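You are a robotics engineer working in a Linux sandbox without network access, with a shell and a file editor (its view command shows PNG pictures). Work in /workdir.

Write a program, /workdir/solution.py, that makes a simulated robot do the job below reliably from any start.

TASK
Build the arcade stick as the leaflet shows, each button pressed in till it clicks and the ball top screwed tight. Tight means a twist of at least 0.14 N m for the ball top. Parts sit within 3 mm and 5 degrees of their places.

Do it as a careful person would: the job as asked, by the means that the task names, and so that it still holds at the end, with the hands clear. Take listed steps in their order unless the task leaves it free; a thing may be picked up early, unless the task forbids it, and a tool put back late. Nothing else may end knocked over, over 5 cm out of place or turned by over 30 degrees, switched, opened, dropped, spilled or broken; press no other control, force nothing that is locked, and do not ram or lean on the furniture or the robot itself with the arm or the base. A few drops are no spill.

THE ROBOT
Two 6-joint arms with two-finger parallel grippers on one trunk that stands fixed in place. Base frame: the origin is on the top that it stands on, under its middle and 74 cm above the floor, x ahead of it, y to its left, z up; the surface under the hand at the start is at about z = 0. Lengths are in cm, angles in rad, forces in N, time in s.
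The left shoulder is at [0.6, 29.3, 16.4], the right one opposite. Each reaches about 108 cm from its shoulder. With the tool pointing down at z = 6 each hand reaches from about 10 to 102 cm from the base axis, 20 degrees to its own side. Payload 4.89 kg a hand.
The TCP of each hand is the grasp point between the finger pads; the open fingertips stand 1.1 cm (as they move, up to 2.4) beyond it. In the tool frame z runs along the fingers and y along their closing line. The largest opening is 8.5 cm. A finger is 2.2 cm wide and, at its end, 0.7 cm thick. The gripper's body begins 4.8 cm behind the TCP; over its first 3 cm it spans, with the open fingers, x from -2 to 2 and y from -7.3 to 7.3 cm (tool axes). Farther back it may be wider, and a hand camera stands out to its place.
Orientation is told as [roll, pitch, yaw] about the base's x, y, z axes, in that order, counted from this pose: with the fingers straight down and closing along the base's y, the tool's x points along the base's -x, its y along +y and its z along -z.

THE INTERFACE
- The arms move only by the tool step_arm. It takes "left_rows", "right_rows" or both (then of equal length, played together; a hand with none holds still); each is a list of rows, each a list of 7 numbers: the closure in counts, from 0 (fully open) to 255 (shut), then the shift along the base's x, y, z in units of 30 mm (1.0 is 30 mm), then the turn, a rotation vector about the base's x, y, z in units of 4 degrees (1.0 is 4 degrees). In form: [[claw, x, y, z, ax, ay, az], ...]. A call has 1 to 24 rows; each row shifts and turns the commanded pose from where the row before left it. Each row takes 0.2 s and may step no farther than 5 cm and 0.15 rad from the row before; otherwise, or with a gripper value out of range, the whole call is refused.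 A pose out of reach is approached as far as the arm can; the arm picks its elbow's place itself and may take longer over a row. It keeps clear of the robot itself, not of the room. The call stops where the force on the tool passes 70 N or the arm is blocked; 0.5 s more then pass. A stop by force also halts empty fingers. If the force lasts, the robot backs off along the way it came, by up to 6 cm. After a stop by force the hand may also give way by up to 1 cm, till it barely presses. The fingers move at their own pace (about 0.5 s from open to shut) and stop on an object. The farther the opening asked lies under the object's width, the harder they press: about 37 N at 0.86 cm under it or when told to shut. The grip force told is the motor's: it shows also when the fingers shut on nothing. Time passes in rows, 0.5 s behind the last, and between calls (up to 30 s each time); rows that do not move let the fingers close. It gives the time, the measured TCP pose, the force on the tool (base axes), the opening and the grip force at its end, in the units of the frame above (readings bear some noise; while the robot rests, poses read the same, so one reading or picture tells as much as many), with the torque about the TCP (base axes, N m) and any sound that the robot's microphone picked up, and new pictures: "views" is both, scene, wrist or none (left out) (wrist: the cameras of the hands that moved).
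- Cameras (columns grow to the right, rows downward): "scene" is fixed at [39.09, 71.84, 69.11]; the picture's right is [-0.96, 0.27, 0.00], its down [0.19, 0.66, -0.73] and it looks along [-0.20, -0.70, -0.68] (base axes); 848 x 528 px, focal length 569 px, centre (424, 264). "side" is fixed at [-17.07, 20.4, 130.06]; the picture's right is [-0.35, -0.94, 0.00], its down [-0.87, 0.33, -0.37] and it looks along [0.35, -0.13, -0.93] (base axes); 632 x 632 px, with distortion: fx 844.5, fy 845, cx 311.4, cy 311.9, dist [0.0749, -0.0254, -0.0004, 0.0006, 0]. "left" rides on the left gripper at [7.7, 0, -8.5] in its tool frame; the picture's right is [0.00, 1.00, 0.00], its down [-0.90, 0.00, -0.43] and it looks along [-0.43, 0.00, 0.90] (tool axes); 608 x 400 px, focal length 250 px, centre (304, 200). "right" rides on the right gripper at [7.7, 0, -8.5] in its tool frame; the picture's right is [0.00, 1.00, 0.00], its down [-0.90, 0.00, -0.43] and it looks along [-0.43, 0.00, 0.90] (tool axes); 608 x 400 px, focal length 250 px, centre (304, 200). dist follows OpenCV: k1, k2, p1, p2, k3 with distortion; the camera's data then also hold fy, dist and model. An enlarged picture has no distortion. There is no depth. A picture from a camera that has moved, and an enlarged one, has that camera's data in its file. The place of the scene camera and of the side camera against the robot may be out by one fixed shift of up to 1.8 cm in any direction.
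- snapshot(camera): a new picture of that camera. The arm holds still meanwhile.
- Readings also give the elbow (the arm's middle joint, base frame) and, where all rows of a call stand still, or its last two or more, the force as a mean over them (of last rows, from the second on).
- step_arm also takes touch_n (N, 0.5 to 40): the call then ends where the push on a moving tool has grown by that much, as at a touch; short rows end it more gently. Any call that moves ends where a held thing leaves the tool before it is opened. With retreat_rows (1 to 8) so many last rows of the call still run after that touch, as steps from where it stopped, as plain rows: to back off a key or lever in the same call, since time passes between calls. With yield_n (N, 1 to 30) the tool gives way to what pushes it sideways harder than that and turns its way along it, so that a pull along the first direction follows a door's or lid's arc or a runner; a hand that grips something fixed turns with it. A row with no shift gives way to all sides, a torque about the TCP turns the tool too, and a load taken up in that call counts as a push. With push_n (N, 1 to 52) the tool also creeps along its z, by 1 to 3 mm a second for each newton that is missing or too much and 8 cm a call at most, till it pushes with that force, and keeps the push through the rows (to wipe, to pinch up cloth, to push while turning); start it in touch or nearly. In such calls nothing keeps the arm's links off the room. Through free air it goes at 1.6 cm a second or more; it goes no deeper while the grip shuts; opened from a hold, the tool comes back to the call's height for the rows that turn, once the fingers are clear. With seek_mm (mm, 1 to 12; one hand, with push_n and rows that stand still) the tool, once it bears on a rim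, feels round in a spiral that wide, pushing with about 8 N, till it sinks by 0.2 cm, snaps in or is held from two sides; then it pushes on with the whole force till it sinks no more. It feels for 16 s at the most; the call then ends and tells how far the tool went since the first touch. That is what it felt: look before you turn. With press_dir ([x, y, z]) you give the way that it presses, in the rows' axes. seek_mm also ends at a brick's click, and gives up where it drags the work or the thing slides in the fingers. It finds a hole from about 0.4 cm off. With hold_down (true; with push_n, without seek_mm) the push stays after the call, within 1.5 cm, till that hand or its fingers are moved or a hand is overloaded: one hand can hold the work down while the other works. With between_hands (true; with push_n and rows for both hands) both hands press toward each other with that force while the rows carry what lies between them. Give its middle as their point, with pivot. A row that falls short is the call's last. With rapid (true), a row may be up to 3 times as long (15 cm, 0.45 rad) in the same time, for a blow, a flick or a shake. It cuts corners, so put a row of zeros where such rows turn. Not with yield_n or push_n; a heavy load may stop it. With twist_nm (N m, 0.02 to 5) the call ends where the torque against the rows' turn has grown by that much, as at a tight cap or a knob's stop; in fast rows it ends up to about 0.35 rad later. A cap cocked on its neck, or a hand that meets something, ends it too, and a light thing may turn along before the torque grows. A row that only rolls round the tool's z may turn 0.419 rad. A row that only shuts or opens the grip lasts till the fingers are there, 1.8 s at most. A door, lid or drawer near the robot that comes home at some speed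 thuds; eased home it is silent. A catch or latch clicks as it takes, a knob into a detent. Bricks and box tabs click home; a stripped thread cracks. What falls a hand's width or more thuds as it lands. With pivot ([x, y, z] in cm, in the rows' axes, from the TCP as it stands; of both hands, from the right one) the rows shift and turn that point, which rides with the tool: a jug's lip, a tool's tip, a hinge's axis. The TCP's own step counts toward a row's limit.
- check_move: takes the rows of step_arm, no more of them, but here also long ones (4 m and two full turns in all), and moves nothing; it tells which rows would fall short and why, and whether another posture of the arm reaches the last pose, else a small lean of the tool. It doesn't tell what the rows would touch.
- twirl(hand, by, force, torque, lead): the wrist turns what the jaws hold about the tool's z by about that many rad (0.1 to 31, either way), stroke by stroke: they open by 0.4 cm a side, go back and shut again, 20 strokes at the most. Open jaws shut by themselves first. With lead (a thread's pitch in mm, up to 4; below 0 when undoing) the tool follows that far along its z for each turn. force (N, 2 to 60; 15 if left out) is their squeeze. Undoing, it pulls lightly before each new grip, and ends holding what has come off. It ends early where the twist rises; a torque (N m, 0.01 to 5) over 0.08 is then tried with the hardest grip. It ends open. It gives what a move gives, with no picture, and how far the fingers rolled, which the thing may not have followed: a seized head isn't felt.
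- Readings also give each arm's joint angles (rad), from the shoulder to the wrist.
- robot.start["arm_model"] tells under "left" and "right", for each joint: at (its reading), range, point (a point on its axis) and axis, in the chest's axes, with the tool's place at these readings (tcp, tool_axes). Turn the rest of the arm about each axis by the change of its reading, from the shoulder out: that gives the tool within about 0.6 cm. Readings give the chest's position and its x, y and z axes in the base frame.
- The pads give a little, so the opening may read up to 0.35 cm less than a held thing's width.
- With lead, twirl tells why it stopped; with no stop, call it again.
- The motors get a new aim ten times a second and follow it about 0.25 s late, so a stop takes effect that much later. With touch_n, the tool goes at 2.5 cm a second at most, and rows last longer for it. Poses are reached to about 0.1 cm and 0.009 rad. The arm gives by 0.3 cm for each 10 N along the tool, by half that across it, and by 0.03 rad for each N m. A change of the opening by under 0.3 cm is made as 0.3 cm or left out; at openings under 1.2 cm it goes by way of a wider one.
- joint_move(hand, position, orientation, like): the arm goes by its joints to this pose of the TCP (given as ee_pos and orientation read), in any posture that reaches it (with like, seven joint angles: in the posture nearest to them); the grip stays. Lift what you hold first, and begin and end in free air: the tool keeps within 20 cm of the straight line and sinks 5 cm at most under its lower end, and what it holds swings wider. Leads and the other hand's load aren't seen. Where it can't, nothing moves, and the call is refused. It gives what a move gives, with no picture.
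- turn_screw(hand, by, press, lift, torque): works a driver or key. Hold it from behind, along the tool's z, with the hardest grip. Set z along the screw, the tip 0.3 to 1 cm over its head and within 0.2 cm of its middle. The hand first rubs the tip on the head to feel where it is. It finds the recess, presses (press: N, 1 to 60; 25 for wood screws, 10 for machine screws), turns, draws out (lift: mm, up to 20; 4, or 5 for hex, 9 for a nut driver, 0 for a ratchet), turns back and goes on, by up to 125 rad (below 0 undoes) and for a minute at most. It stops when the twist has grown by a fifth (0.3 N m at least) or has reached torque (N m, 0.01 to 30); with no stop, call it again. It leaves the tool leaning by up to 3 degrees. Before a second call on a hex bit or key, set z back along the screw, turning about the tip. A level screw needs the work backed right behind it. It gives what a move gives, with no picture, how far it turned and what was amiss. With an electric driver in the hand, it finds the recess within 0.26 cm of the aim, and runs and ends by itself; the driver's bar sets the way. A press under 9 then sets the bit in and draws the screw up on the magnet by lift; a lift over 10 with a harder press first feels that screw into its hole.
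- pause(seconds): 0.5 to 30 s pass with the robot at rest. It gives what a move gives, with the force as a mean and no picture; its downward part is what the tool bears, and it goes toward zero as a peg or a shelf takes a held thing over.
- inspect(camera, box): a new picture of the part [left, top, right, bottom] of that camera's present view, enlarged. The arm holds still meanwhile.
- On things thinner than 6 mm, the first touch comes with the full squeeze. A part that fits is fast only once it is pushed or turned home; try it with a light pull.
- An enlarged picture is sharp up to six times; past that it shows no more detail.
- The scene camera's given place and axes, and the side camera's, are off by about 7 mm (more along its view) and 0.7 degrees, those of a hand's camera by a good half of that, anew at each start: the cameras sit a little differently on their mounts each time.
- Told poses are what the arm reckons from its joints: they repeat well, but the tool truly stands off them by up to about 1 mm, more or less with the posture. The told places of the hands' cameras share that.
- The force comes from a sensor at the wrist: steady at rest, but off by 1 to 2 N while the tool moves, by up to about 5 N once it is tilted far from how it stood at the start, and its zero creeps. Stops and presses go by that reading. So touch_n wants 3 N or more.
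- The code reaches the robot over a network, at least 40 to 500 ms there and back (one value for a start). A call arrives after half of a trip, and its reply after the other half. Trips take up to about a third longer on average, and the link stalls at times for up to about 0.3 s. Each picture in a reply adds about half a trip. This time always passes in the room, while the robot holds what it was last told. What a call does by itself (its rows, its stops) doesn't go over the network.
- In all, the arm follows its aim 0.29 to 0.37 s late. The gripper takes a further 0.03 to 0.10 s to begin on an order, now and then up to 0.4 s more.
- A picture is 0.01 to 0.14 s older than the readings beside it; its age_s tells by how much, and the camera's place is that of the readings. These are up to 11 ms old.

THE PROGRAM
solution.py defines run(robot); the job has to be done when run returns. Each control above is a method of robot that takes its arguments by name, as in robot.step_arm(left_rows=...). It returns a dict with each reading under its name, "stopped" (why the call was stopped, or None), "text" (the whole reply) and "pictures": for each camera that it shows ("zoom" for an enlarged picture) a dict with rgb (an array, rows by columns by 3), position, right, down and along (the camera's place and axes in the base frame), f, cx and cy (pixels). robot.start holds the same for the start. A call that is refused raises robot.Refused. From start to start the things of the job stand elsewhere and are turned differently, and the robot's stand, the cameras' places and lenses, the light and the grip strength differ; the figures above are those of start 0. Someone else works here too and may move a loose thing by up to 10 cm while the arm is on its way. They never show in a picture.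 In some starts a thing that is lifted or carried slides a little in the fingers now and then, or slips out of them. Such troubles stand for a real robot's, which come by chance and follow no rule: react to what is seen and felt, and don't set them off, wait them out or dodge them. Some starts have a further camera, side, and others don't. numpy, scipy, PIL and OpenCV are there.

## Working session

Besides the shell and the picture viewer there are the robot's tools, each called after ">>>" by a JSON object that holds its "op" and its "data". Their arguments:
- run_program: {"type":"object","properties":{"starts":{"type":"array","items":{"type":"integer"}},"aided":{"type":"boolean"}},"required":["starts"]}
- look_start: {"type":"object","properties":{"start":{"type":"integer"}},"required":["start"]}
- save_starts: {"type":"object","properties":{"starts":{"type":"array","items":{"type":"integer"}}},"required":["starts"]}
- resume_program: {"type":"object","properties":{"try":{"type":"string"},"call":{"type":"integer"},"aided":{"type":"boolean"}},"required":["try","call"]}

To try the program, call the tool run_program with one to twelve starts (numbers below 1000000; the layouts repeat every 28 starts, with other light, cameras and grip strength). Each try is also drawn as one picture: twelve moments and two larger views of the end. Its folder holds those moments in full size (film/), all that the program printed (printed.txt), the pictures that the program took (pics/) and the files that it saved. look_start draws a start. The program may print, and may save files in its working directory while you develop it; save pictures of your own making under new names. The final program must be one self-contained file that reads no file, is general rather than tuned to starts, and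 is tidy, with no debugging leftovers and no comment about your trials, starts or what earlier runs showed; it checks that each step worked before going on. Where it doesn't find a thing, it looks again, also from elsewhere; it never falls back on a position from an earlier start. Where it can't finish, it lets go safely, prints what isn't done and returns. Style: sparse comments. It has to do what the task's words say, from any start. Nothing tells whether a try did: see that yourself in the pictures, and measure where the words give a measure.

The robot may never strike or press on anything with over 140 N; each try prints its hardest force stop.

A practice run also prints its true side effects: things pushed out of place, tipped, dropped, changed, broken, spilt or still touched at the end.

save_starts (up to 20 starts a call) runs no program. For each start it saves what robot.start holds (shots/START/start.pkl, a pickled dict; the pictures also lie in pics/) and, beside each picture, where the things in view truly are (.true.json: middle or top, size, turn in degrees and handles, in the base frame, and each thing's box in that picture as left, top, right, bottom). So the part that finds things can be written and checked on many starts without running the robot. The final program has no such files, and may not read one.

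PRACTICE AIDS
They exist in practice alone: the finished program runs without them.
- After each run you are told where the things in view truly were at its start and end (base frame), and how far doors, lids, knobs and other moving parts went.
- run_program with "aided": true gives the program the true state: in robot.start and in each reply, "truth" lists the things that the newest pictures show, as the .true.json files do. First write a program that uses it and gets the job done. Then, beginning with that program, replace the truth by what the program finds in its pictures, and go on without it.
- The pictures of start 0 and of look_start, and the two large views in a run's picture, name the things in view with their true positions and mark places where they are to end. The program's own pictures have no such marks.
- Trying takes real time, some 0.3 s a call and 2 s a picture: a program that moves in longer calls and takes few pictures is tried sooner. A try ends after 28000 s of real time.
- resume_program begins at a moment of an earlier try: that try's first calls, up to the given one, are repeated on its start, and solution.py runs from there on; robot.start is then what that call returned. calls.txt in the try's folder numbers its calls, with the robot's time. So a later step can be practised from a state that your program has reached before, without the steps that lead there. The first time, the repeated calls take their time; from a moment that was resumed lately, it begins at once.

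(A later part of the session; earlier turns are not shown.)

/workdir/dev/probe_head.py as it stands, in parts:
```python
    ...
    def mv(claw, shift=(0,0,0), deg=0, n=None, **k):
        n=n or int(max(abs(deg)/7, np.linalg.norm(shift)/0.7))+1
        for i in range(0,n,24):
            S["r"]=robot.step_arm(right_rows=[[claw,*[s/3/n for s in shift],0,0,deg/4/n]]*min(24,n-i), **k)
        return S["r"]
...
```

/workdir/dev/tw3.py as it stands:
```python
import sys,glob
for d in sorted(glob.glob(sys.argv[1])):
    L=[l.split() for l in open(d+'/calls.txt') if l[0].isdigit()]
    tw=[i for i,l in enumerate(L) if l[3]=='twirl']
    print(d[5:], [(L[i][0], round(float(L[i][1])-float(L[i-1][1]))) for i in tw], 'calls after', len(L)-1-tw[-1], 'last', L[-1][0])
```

>>> {"op": "run_program", "data": {"starts": [140,141,142,143,144,145,146,147]}}

```text
start 140: the program ran to its end; ended at 608 s after 323 calls; force stops 0; side effects: none; picture: runs/059_start140/film.png
truly, at the start (base frame, cm): arcade stick case middle [26.9, 6.9, 4.3], turned -91.0 degrees; shaft sleeve middle [28.7, 40.6, 1.6], turned -168.0 degrees; dust washer middle [25.0, 32.8, 1.7], turned -90.0 degrees; large red button middle [31.4, -19.0, 1.9], turned -88.0 degrees; large yellow button middle [31.5, -24.6, 1.9], turned -88.0 degrees; large green button middle [25.4, -13.5, 1.9], turned -88.0 degrees; large blue button middle [25.7, -24.7, 1.9], turned -88.0 degrees; large orange button middle [25.6, -19.1, 1.9], turned -88.0 degrees; large purple button middle [31.2, -13.4, 1.9], turned -88.0 degrees; small white button middle [31.0, 30.0, 1.9], turned -90.0 degrees; small teal button middle [23.3, 37.9, 1.9], turned -88.0 degrees; ball top middle [25.0, 27.6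, 2.3], turned -90.0 degrees; arcade stick leaflet middle [52.7, 15.5, 13.3], turned -86.0 degrees; button tray middle [28.8, -19.0, 1.5], turned -88.0 degrees; lever tray middle [28.0, 33.0, 1.5], turned -90.0 degrees; orange t-shirt middle [29.8, -43.0, 3.0], its own corners (two of the hem, then the upper outer ends) [[22.1, -41.0, 0.2], [28.8, -45.9, 0.5], [28.6, -51.6, 0.1], [24.3, -34.1, 0.1]], the middle of its top edge [39.6, -45.5, 0.9], 18% lying open
truly, at the end (base frame, cm): arcade stick case middle [26.8, 6.9, 4.3], turned -91.0 degrees; shaft sleeve middle [26.3, 14.7, 6.4], turned -163.0 degrees; dust washer middle [26.3, 14.8, 5.3], turned -44.0 degrees; large red button middle [27.6, 6.1, 4.6], turned -54.0 degrees; large yellow button middle [28.8, 2.4, 4.6], turned -89.0 degrees; large green button middle [28.6, -1.3, 4.6], turned -53.0 degrees; large blue button middle [23.7, 6.5, 4.6], turned -53.0 degrees; large orange button middle [24.9, 2.9, 4.6], turned -90.0 degrees; large purple button middle [24.7, -0.8, 4.6], turned -89.0 degrees; small white button middle [32.7, 8.2, 4.6], turned -91.0 degrees; small teal button middle [32.6, 4.8, 4.6], turned -113.0 degrees; ball top middle [26.3, 14.7, 9.3], turned -43.0 degrees; arcade stick leaflet middle [52.7, 15.5, 13.3], turned -86.0 degrees; lever tray middle [28.0, 32.9, 1.5], turned -90.0 degrees; button tray middle [28.8, -19.0, 1.5], turned -88.0 degrees
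all parts are fitted and the ball top is tight

start 141: the program ran to its end; ended at 619 s after 328 calls; force stops 0; side effects: none; picture: runs/059_start141/film.png
truly, at the start (base frame, cm): arcade stick case middle [23.8, 3.9, 4.3], turned -2.0 degrees; shaft sleeve middle [22.6, 38.7, 1.6], turned 28.0 degrees; dust washer middle [25.0, 32.8, 1.7], turned -90.0 degrees; large red button middle [30.4, -19.0, 1.9], turned -91.0 degrees; large yellow button middle [30.3, -24.6, 1.9], turned -91.0 degrees; large green button middle [24.6, -13.3, 1.9], turned -91.0 degrees; large blue button middle [24.5, -24.5, 1.9], turned -91.0 degrees; large orange button middle [24.6, -18.9, 1.9], turned -91.0 degrees; large purple button middle [30.4, -13.4, 1.9], turned -91.0 degrees; small white button middle [31.0, 30.0, 1.9], turned -90.0 degrees; small teal button middle [29.3, 39.4, 1.9], turned 109.0 degrees; ball top middle [25.0, 27.6, 2.3], turned -90.0 degrees; arcade stick leaflet middle [53.6, 0.9, 13.3], turned -76.0 degrees; lever tray middle [28.0, 33.0, 1.5], turned -90.0 degrees; button tray middle [27.8, -19.0, 1.5], turned -91.0 degrees; orange t-shirt middle [29.8, -43.0, 3.0], its own corners (two of the hem, then the upper outer ends) [[22.1, -41.0, 0.2], [28.8, -45.9, 0.5], [28.6, -51.6, 0.1], [24.3, -34.1, 0.1]], the middle of its top edge [39.6, -45.5, 0.9], 18% lying open
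truly, at the end (base frame, cm): arcade stick case middle [23.6, 3.7, 4.3], turned -1.0 degrees; shaft sleeve middle [15.8, 3.3, 6.4], turned 7.0 degrees; dust washer middle [15.8, 3.3, 5.3], turned -43.0 degrees; large red button middle [24.4, 4.5, 4.6], turned -55.0 degrees; large yellow button middle [28.1, 5.6, 4.6], turned -89.0 degrees; large green button middle [31.8, 5.4, 4.6], turned -56.0 degrees; large blue button middle [24.0, 0.6, 4.6], turned -56.0 degrees; large orange button middle [27.6, 1.8, 4.6], turned -90.0 degrees; large purple button middle [31.3, 1.5, 4.6], turned -90.0 degrees; small white button middle [22.3, 9.5, 4.6], turned -89.0 degrees; small teal button middle [25.7, 9.5, 4.6], turned 114.0 degrees; ball top middle [15.8, 3.3, 9.3], turned -36.0 degrees; button tray middle [27.8, -19.0, 1.5], turned -91.0 degrees; lever tray middle [28.0, 33.0, 1.5], turned -90.0 degrees; arcade stick leaflet middle [53.6, 0.9, 13.3], turned -76.0 degrees
all parts are fitted and the ball top is tight

start 142: the program ran to its end; ended at 668 s after 333 calls; force stops 0; side effects: none; picture: runs/059_start142/film.png
truly, at the start (base frame, cm): arcade stick case middle [33.3, 5.5, 4.3], turned 90.0 degrees; shaft sleeve middle [28.7, 41.1, 1.6], turned 170.0 degrees; dust washer middle [25.1, 33.0, 1.7], turned -91.0 degrees; large red button middle [30.6, -19.0, 1.9], turned -90.0 degrees; large yellow button middle [30.6, -24.6, 1.9], turned -90.0 degrees; large green button middle [24.8, -13.4, 1.9], turned -90.0 degrees; large blue button middle [24.8, -24.6, 1.9], turned -90.0 degrees; large orange button middle [24.8, -19.0, 1.9], turned -90.0 degrees; large purple button middle [30.6, -13.4, 1.9], turned -90.0 degrees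; small white button middle [31.0, 30.0, 1.9], turned -91.0 degrees; small teal button middle [31.2, 36.0, 1.9], turned -91.0 degrees; ball top middle [25.0, 27.8, 2.3], turned -91.0 degrees; arcade stick leaflet middle [54.1, 7.7, 13.3], turned -89.0 degrees; button tray middle [28.0, -19.0, 1.5], turned -90.0 degrees; lever tray middle [28.1, 33.1, 1.5], turned -91.0 degrees; orange t-shirt middle [29.8, -43.0, 3.0], its own corners (two of the hem, then the upper outer ends) [[22.1, -41.0, 0.2], [28.8, -45.9, 0.5], [28.6, -51.6, 0.1], [24.3, -34.1, 0.1]], the middle of its top edge [39.6, -45.5, 0.9], 18% lying open
truly, at the end (base frame, cm): arcade stick case middle [33.1, 5.4, 4.3], turned 89.0 degrees; shaft sleeve middle [33.6, -2.4, 6.4], turned 165.0 degrees; dust washer middle [33.5, -2.5, 5.3], turned -46.0 degrees; large red button middle [32.3, 6.2, 4.6], turned -56.0 degrees; large yellow button middle [31.2, 9.8, 4.6], turned -92.0 degrees; large green button middle [31.4, 13.5, 4.6], turned -54.0 degrees; large blue button middle [36.2, 5.7, 4.6], turned -56.0 degrees; large orange button middle [35.1, 9.4, 4.6], turned -93.0 degrees; large purple button middle [35.3, 13.1, 4.6], turned -91.0 degrees; small white button middle [27.3, 4.1, 4.6], turned -90.0 degrees; small teal button middle [27.3, 7.5, 4.6], turned -90.0 degrees; ball top middle [33.5, -2.4, 9.3], turned -36.0 degrees; arcade stick leaflet middle [54.1, 7.7, 13.3], turned -89.0 degrees; button tray middle [28.0, -19.0, 1.5], turned -90.0 degrees; lever tray middle [28.1, 33.1, 1.5], turned -91.0 degrees
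all parts are fitted and the ball top is tight

start 143: the program ran to its end; ended at 698 s after 341 calls; force stops 0; side effects: none; picture: runs/059_start143/film.png
truly, at the start (base frame, cm): arcade stick case middle [23.3, 3.6, 4.3], turned 175.0 degrees; shaft sleeve middle [29.2, 38.4, 1.6], turned -7.0 degrees; dust washer middle [26.0, 31.2, 1.7], turned -92.0 degrees; large red button middle [30.6, -19.0, 1.9], turned -90.0 degrees; large yellow button middle [30.6, -24.6, 1.9], turned -90.0 degrees; large green button middle [24.8, -13.4, 1.9], turned -90.0 degrees; large blue button middle [24.8, -24.6, 1.9], turned -90.0 degrees; large orange button middle [24.8, -19.0, 1.9], turned -90.0 degrees; large purple button middle [31.7, -13.7, 1.9], turned -123.0 degrees; small white button middle [31.9, 28.2, 1.9], turned -92.0 degrees; small teal button middle [32.1, 34.2, 1.9], turned -92.0 degrees; ball top middle [25.8, 26.0, 2.3], turned -92.0 degrees; arcade stick leaflet middle [54.3, 1.3, 13.3], turned -106.0 degrees; lever tray middle [29.0, 31.3, 1.5], turned -92.0 degrees; button tray middle [28.0, -19.0, 1.5], turned -90.0 degrees; orange t-shirt middle [29.8, -43.0, 3.0], its own corners (two of the hem, then the upper outer ends) [[22.1, -41.0, 0.2], [28.8, -45.9, 0.5], [28.6, -51.6, 0.1], [24.3, -34.1, 0.1]], the middle of its top edge [39.6, -45.5, 0.9], 18% lying open
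truly, at the end (base frame, cm): arcade stick case middle [23.3, 3.5, 4.3], turned 174.0 degrees; shaft sleeve middle [31.1, 3.4, 6.4], turned -10.0 degrees; dust washer middle [31.1, 3.4, 5.3], turned -47.0 degrees; large red button middle [22.4, 2.8, 4.6], turned -125.0 degrees; large yellow button middle [18.7, 1.9, 4.6], turned -91.0 degrees; large green button middle [15.1, 2.5, 4.6], turned -55.0 degrees; large blue button middle [23.2, 6.6, 4.6], turned -46.0 degrees; large orange button middle [19.5, 5.8, 4.6], turned -93.0 degrees; large purple button middle [15.8, 6.3, 4.6], turned -124.0 degrees; small white button middle [24.1, -2.4, 4.6], turned -94.0 degrees; small teal button middle [20.7, -2.1, 4.6], turned -90.0 degrees; ball top middle [31.1, 3.3, 9.3], turned -38.0 degrees; arcade stick leaflet middle [54.3, 1.3, 13.3], turned -106.0 degrees; button tray middle [28.0, -19.0, 1.5], turned -90.0 degrees; lever tray middle [29.0, 31.3, 1.5], turned -92.0 degrees
the grip missed the large yellow button
all parts are fitted and the ball top is tight

start 144: the program ran to its end; ended at 605 s after 320 calls; force stops 0; side effects: none; picture: runs/059_start144/film.png
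truly, at the start (base frame, cm): arcade stick case middle [26.8, 8.1, 4.3], turned -86.0 degrees; shaft sleeve middle [26.5, 39.4, 1.6], turned -100.0 degrees; dust washer middle [25.6, 34.1, 1.7], turned -100.0 degrees; large red button middle [31.2, -18.8, 1.9], turned -86.0 degrees; large yellow button middle [31.7, -24.4, 1.9], turned -86.0 degrees; large green button middle [25.0, -13.7, 1.9], turned -86.0 degrees; large blue button middle [25.9, -24.8, 1.9], turned -86.0 degrees; large orange button middle [23.6, -18.9, 1.9], turned 37.0 degrees; large purple button middle [30.8, -13.2, 1.9], turned -86.0 degrees; small white button middle [31.0, 30.3, 1.9], turned -100.0 degrees; small teal button middle [32.0, 36.2, 1.9], turned -100.0 degrees; ball top middle [24.7, 29.0, 2.3], turned -100.0 degrees; button tray middle [28.7, -19.0, 1.5], turned -86.0 degrees; arcade stick leaflet middle [52.8, 1.4, 13.3], turned -78.0 degrees; orange t-shirt middle [29.8, -43.0, 3.0], its own corners (two of the hem, then the upper outer ends) [[22.1, -41.0, 0.2], [28.8, -45.9, 0.5], [28.6, -51.6, 0.1], [24.3, -34.1, 0.1]], the middle of its top edge [39.6, -45.5, 0.9], 18% lying open; lever tray middle [28.5, 33.8, 1.5], turned -100.0 degrees
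truly, at the end (base frame, cm): arcade stick case middle [26.7, 8.1, 4.3], turned -85.0 degrees; shaft sleeve middle [25.5, 15.8, 6.4], turned -102.0 degrees; dust washer middle [25.5, 15.7, 5.3], turned -134.0 degrees; large red button middle [27.6, 7.4, 4.6], turned -49.0 degrees; large yellow button middle [29.0, 3.9, 4.6], turned -86.0 degrees; large green button middle [29.1, 0.2, 4.6], turned -109.0 degrees; large blue button middle [23.6, 7.5, 4.6], turned -89.0 degrees; large orange button middle [25.1, 4.0, 4.6], turned 38.0 degrees; large purple button middle [25.2, 0.3, 4.6], turned -85.0 degrees; small white button middle [32.4, 10.0, 4.6], turned -110.0 degrees; small teal button middle [32.6, 6.6, 4.6], turned -97.0 degrees; ball top middle [25.5, 15.8, 9.3], turned -42.0 degrees; lever tray middle [28.5, 33.8, 1.5], turned -100.0 degrees; arcade stick leaflet middle [52.8, 1.4, 13.3], turned -78.0 degrees; button tray middle [28.7, -19.0, 1.5], turned -86.0 degrees
all parts are fitted and the ball top is tight

start 145: the program ran to its end; ended at 697 s after 372 calls; force stops 0; side effects: none; picture: runs/059_start145/film.png
truly, at the start (base frame, cm): arcade stick case middle [24.8, 6.0, 4.3], turned -102.0 degrees; shaft sleeve middle [25.0, 38.2, 1.6], turned -90.0 degrees; dust washer middle [25.0, 32.8, 1.7], turned -90.0 degrees; large red button middle [30.6, -19.0, 1.9], turned -90.0 degrees; large yellow button middle [30.6, -24.6, 1.9], turned -90.0 degrees; large green button middle [24.8, -13.4, 1.9], turned -90.0 degrees; large blue button middle [24.8, -24.6, 1.9], turned -90.0 degrees; large orange button middle [24.8, -19.0, 1.9], turned -90.0 degrees; large purple button middle [30.6, -13.4, 1.9], turned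 -90.0 degrees; small white button middle [31.0, 30.0, 1.9], turned -90.0 degrees; small teal button middle [31.8, 36.6, 1.9], turned 125.0 degrees; ball top middle [25.0, 27.6, 2.3], turned -90.0 degrees; button tray middle [28.0, -19.0, 1.5], turned -90.0 degrees; arcade stick leaflet middle [51.7, -0.3, 13.3], turned -95.0 degrees; orange t-shirt middle [29.8, -43.0, 3.0], its own corners (two of the hem, then the upper outer ends) [[22.1, -41.0, 0.2], [28.8, -45.9, 0.5], [28.6, -51.6, 0.1], [24.3, -34.1, 0.1]], the middle of its top edge [39.6, -45.5, 0.9], 18% lying open; lever tray middle [28.0, 33.0, 1.5], turned -90.0 degrees
truly, at the end (base frame, cm): arcade stick case middle [24.7, 6.0, 4.3], turned -101.0 degrees; shaft sleeve middle [25.6, 13.8, 6.4], turned -84.0 degrees; dust washer middle [25.7, 13.8, 5.3], turned -20.0 degrees; large red button middle [25.3, 5.1, 4.6], turned -55.0 degrees; large yellow button middle [25.8, 1.3, 4.6], turned -86.0 degrees; large green button middle [24.8, -2.3, 4.6], turned -59.0 degrees; large blue button middle [21.5, 6.2, 4.6], turned -76.0 degrees; large orange button middle [22.0, 2.5, 4.6], turned -90.0 degrees; large purple button middle [21.1, -1.1, 4.6], turned -90.0 degrees; small white button middle [30.6, 6.3, 4.6], turned -89.0 degrees; small teal button middle [30.0, 2.9, 4.6], turned 124.0 degrees; ball top middle [25.6, 13.8, 9.3], turned -36.0 degrees; lever tray middle [28.0, 33.0, 1.5], turned -90.0 degrees; arcade stick leaflet middle [51.7, -0.3, 13.3], turned -95.0 degrees; button tray middle [28.0, -19.0, 1.5], turned -90.0 degrees
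the large blue button is not where it was
the ball top stopped before it was tight
all parts are fitted and the ball top is tight

start 146: the program ran to its end; ended at 573 s after 321 calls; force stops 0; side effects: none; picture: runs/059_start146/film.png
truly, at the start (base frame, cm): arcade stick case middle [26.6, 8.0, 4.3], turned -99.0 degrees; shaft sleeve middle [27.2, 37.1, 1.6], turned -49.0 degrees; dust washer middle [25.0, 32.8, 1.7], turned -90.0 degrees; large red button middle [30.2, -18.6, 1.9], turned -88.0 degrees; large yellow button middle [30.4, -24.2, 1.9], turned -88.0 degrees; large green button middle [24.2, -13.2, 1.9], turned -88.0 degrees; large blue button middle [24.7, -24.4, 1.9], turned -88.0 degrees; large orange button middle [23.1, -18.8, 1.9], turned -167.0 degrees; large purple button middle [30.0, -13.0, 1.9], turned -88.0 degrees; small white button middle [31.0, 30.0, 1.9], turned -90.0 degrees; small teal button middle [31.6, 40.5, 1.9], turned 91.0 degrees; ball top middle [25.0, 27.6, 2.3], turned -90.0 degrees; arcade stick leaflet middle [52.1, 14.6, 13.3], turned -94.0 degrees; button tray middle [27.6, -18.7, 1.5], turned -88.0 degrees; lever tray middle [28.0, 33.0, 1.5], turned -90.0 degrees; orange t-shirt middle [29.8, -43.0, 3.0], its own corners (two of the hem, then the upper outer ends) [[22.1, -41.0, 0.2], [28.8, -45.9, 0.5], [28.6, -51.6, 0.1], [24.3, -34.1, 0.1]], the middle of its top edge [39.6, -45.5, 0.9], 18% lying open
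truly, at the end (base frame, cm): arcade stick case middle [26.5, 8.0, 4.3], turned -99.0 degrees; shaft sleeve middle [27.1, 15.8, 6.4], turned -36.0 degrees; dust washer middle [27.0, 15.8, 5.3], turned -44.0 degrees; large red button middle [27.1, 7.1, 4.6], turned -53.0 degrees; large yellow button middle [27.8, 3.4, 4.6], turned -87.0 degrees; large green button middle [27.0, -0.3, 4.6], turned -112.0 degrees; large blue button middle [23.4, 8.1, 4.6], turned -68.0 degrees; large orange button middle [24.0, 4.3, 4.6], turned -166.0 degrees; large purple button middle [23.2, 0.7, 4.6], turned -87.0 degrees; small white button middle [32.4, 8.5, 4.6], turned -89.0 degrees; small teal button middle [31.9, 5.1, 4.6], turned 91.0 degrees; ball top middle [27.1, 15.8, 9.3], turned -113.0 degrees; arcade stick leaflet middle [52.1, 14.6, 13.3], turned -94.0 degrees; lever tray middle [28.0, 33.0, 1.5], turned -90.0 degrees; button tray middle [27.6, -18.7, 1.5], turned -88.0 degrees
all parts are fitted and the ball top is tight

start 147: the program ran to its end; ended at 626 s after 349 calls; force stops 0; side effects: none; picture: runs/059_start147/film.png
truly, at the start (base frame, cm): arcade stick case middle [23.1, 8.0, 4.3], turned 178.0 degrees; shaft sleeve middle [25.1, 42.3, 1.6], turned -88.0 degrees; dust washer middle [25.3, 36.9, 1.7], turned -88.0 degrees; large red button middle [30.5, -13.9, 1.9], turned -86.0 degrees; large yellow button middle [30.9, -19.5, 1.9], turned -86.0 degrees; large green button middle [22.9, -9.4, 1.9], turned 21.0 degrees; large blue button middle [25.1, -19.8, 1.9], turned -86.0 degrees; large orange button middle [24.8, -14.2, 1.9], turned -86.0 degrees; large purple button middle [30.2, -8.3, 1.9], turned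 -86.0 degrees; small white button middle [31.4, 34.3, 1.9], turned -88.0 degrees; small teal button middle [31.7, 38.9, 1.9], turned -107.0 degrees; ball top middle [25.5, 31.7, 2.3], turned -88.0 degrees; arcade stick leaflet middle [50.7, 18.1, 13.3], turned -92.0 degrees; button tray middle [27.9, -14.0, 1.5], turned -86.0 degrees; lever tray middle [28.3, 37.2, 1.5], turned -88.0 degrees
truly, at the end (base frame, cm): arcade stick case middle [23.1, 7.9, 4.3], turned 178.0 degrees; shaft sleeve middle [31.0, 8.2, 6.4], turned -86.0 degrees; dust washer middle [31.1, 8.3, 5.3], turned -41.0 degrees; large red button middle [22.3, 7.1, 4.6], turned -50.0 degrees; large yellow button middle [18.7, 6.0, 4.6], turned -89.0 degrees; large green button middle [15.0, 6.4, 4.6], turned 43.0 degrees; large blue button middle [22.8, 11.0, 4.6], turned -52.0 degrees; large orange button middle [19.2, 9.9, 4.6], turned -90.0 degrees; large purple button middle [15.5, 10.2, 4.6], turned -90.0 degrees; small white button middle [24.3, 2.0, 4.6], turned -118.0 degrees; small teal button middle [20.9, 2.1, 4.6], turned -112.0 degrees; ball top middle [30.9, 8.2, 9.3], turned -135.0 degrees; arcade stick leaflet middle [50.7, 18.1, 13.3], turned -92.0 degrees; button tray middle [27.9, -14.0, 1.5], turned -86.0 degrees; lever tray middle [28.3, 37.2, 1.5], turned -88.0 degrees
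the ball top stopped before it was tight
all parts are fitted and the ball top is tight
```

```bash
cd /workdir && python3 dev/tw3.py 'runs/059*'; python3 - <<'E'
import numpy as np
D={140:"26.8 6.9 -91 26.3 14.7 26.3 14.8 27.6 6.1 28.8 2.4 28.6 -1.3 23.7 6.5 24.9 2.9 24.7 -0.8 32.7 8.2 32.6 4.8 26.3 14.7",
141:"23.6 3.7 -1 15.8 3.3 15.8 3.3 24.4 4.5 28.1 5.6 31.8 5.4 24.0 0.6 27.6 1.8 31.3 1.5 22.3 9.5 25.7 9.5 15.8 3.3",
142:"33.1 5.4 89 33.6 -2.4 33.5 -2.5 32.3 6.2 31.2 9.8 31.4 13.5 36.2 5.7 35.1 9.4 35.3 13.1 27.3 4.1 27.3 7.5 33.5 -2.4",
143:"23.3 3.5 174 31.1 3.4 31.1 3.4 22.4 2.8 18.7 1.9 15.1 2.5 23.2 6.6 19.5 5.8 15.8 6.3 24.1 -2.4 20.7 -2.1 31.1 3.3",
144:"26.7 8.1 -85 25.5 15.8 25.5 15.7 27.6 7.4 29.0 3.9 29.1 0.2 23.6 7.5 25.1 4.0 25.2 0.3 32.4 10.0 32.6 6.6 25.5 15.8",
145:"24.7 6.0 -101 25.6 13.8 25.7 13.8 25.3 5.1 25.8 1.3 24.8 -2.3 21.5 6.2 22.0 2.5 21.1 -1.1 30.6 6.3 30.0 2.9 25.6 13.8",
146:"26.5 8.0 -99 27.1 15.8 27.0 15.8 27.1 7.1 27.8 3.4 27.0 -0.3 23.4 8.1 24.0 4.3 23.2 0.7 32.4 8.5 31.9 5.1 27.1 15.8",
147:"23.1 7.9 178 31.0 8.2 31.1 8.3 22.3 7.1 18.7 6.0 15.0 6.4 22.8 11.0 19.2 9.9 15.5 10.2 24.3 2.0 20.9 2.1 30.9 8.2"}
S=(-7.8,-0.6); P=np.array([S,S,(0.8,0.8),(4.4,2.0),(8.1,1.8),(0.4,-3.1),(4.0,-1.9),(7.7,-2.1),(-1.4,5.8),(2.0,5.8),S])
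for k,v in D.items():
    v=np.array(v.split(),float); a=np.radians(v[2]); R=np.array([[np.cos(a),-np.sin(a)],[np.sin(a),np.cos(a)]])
    print(k, "%.2f"%np.linalg.norm((v[3:].reshape(-1,2)-v[:2])@R-P,axis=1).max(), end="; ")
E
echo; tail -6 runs/059_start146/calls.txt | tr '\n' ';'; (cat dev/probe_head.py; cat <<'E'
    print(P0, S["r"]["right_width"]); mv(255); 
    print("loosening", [mv(255,deg=3)["right_torque"][2] for i in range(6)])
    print("tightening", [mv(255,deg=-3)["right_torque"][2] for i in range(6)]); mv(110)
E
) > solution.py
```

```text
059_start140 [('307', 66), ('308', 67), ('309', 62)] calls after 14 last 323
059_start141 [('313', 65), ('314', 65), ('315', 59)] calls after 13 last 328
059_start142 [('318', 64), ('319', 62), ('320', 57)] calls after 13 last 333
059_start143 [('326', 66), ('327', 66), ('328', 59)] calls after 13 last 341
059_start144 [('305', 65), ('306', 66), ('307', 58)] calls after 13 last 320
059_start145 [('339', 64), ('340', 64), ('341', 37), ('359', 34)] calls after 13 last 372
059_start146 [('306', 64), ('307', 65), ('308', 61)] calls after 13 last 321
059_start147 [('316', 64), ('317', 64), ('318', 47), ('336', 34)] calls after 13 last 349
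140 0.16; 141 0.08; 142 0.11; 143 0.12; 144 0.14; 145 0.12; 146 0.13; 147 0.20; 
316 567.8 s step_arm;317 569.0 s step_arm;318 570.4 s step_arm;319 570.5 s inspect;320 570.9 s inspect;321 572.8 s step_arm;
```

>>> {"op": "resume_program", "data": {"try": "runs/059_start146", "call": 317}}

```text
start 146: the program ran to its end; ended at 584 s after 14 calls; force stops 0; side effects: none; picture: runs/060_start146/film.png
truly, at the start (base frame, cm): arcade stick case middle [26.6, 8.0, 4.3], turned -99.0 degrees; shaft sleeve middle [27.2, 37.1, 1.6], turned -49.0 degrees; dust washer middle [25.0, 32.8, 1.7], turned -90.0 degrees; large red button middle [30.2, -18.6, 1.9], turned -88.0 degrees; large yellow button middle [30.4, -24.2, 1.9], turned -88.0 degrees; large green button middle [24.2, -13.2, 1.9], turned -88.0 degrees; large blue button middle [24.7, -24.4, 1.9], turned -88.0 degrees; large orange button middle [23.1, -18.8, 1.9], turned -167.0 degrees; large purple button middle [30.0, -13.0, 1.9], turned -88.0 degrees; small white button middle [31.0, 30.0, 1.9], turned -90.0 degrees; small teal button middle [31.6, 40.5, 1.9], turned 91.0 degrees; ball top middle [25.0, 27.6, 2.3], turned -90.0 degrees; arcade stick leaflet middle [52.1, 14.6, 13.3], turned -94.0 degrees; button tray middle [27.6, -18.7, 1.5], turned -88.0 degrees; lever tray middle [28.0, 33.0, 1.5], turned -90.0 degrees; orange t-shirt middle [29.8, -43.0, 3.0], its own corners (two of the hem, then the upper outer ends) [[22.1, -41.0, 0.2], [28.8, -45.9, 0.5], [28.6, -51.6, 0.1], [24.3, -34.1, 0.1]], the middle of its top edge [39.6, -45.5, 0.9], 18% lying open
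truly, at the end (base frame, cm): arcade stick case middle [26.5, 8.0, 4.3], turned -99.0 degrees; shaft sleeve middle [27.1, 15.8, 6.4], turned -36.0 degrees; dust washer middle [27.0, 15.9, 5.3], turned -44.0 degrees; large red button middle [27.1, 7.1, 4.6], turned -53.0 degrees; large yellow button middle [27.8, 3.4, 4.6], turned -87.0 degrees; large green button middle [27.0, -0.3, 4.6], turned -112.0 degrees; large blue button middle [23.4, 8.1, 4.6], turned -68.0 degrees; large orange button middle [24.0, 4.3, 4.6], turned -166.0 degrees; large purple button middle [23.2, 0.7, 4.6], turned -87.0 degrees; small white button middle [32.4, 8.5, 4.6], turned -89.0 degrees; small teal button middle [31.9, 5.1, 4.6], turned 91.0 degrees; ball top middle [27.1, 15.8, 9.3], turned -112.0 degrees; lever tray middle [28.0, 33.0, 1.5], turned -90.0 degrees; arcade stick leaflet middle [52.1, 14.6, 13.3], turned -94.0 degrees; button tray middle [27.6, -18.7, 1.5], turned -88.0 degrees; yellow cloth middle [29.0, 58.6, 1.6], its own corners [[26.5, 65.5, 0.1], [21.4, 57.2, 0.1], [34.4, 46.7, 0.1], [38.4, 64.5, 0.1]], 34% lying open
[27.03 15.78 10.61] 4.19
loosening [-0.32, -0.26, -0.23, -0.21, -0.18, -0.15]
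tightening [0.24, 0.23, 0.29, 0.36, 0.3, 0.45]
```

```bash
cd /workdir && cp dev/sol_056.py solution.py && cmp solution.py runs/059_start147/solution.py && echo restored
```

```text
restored
```

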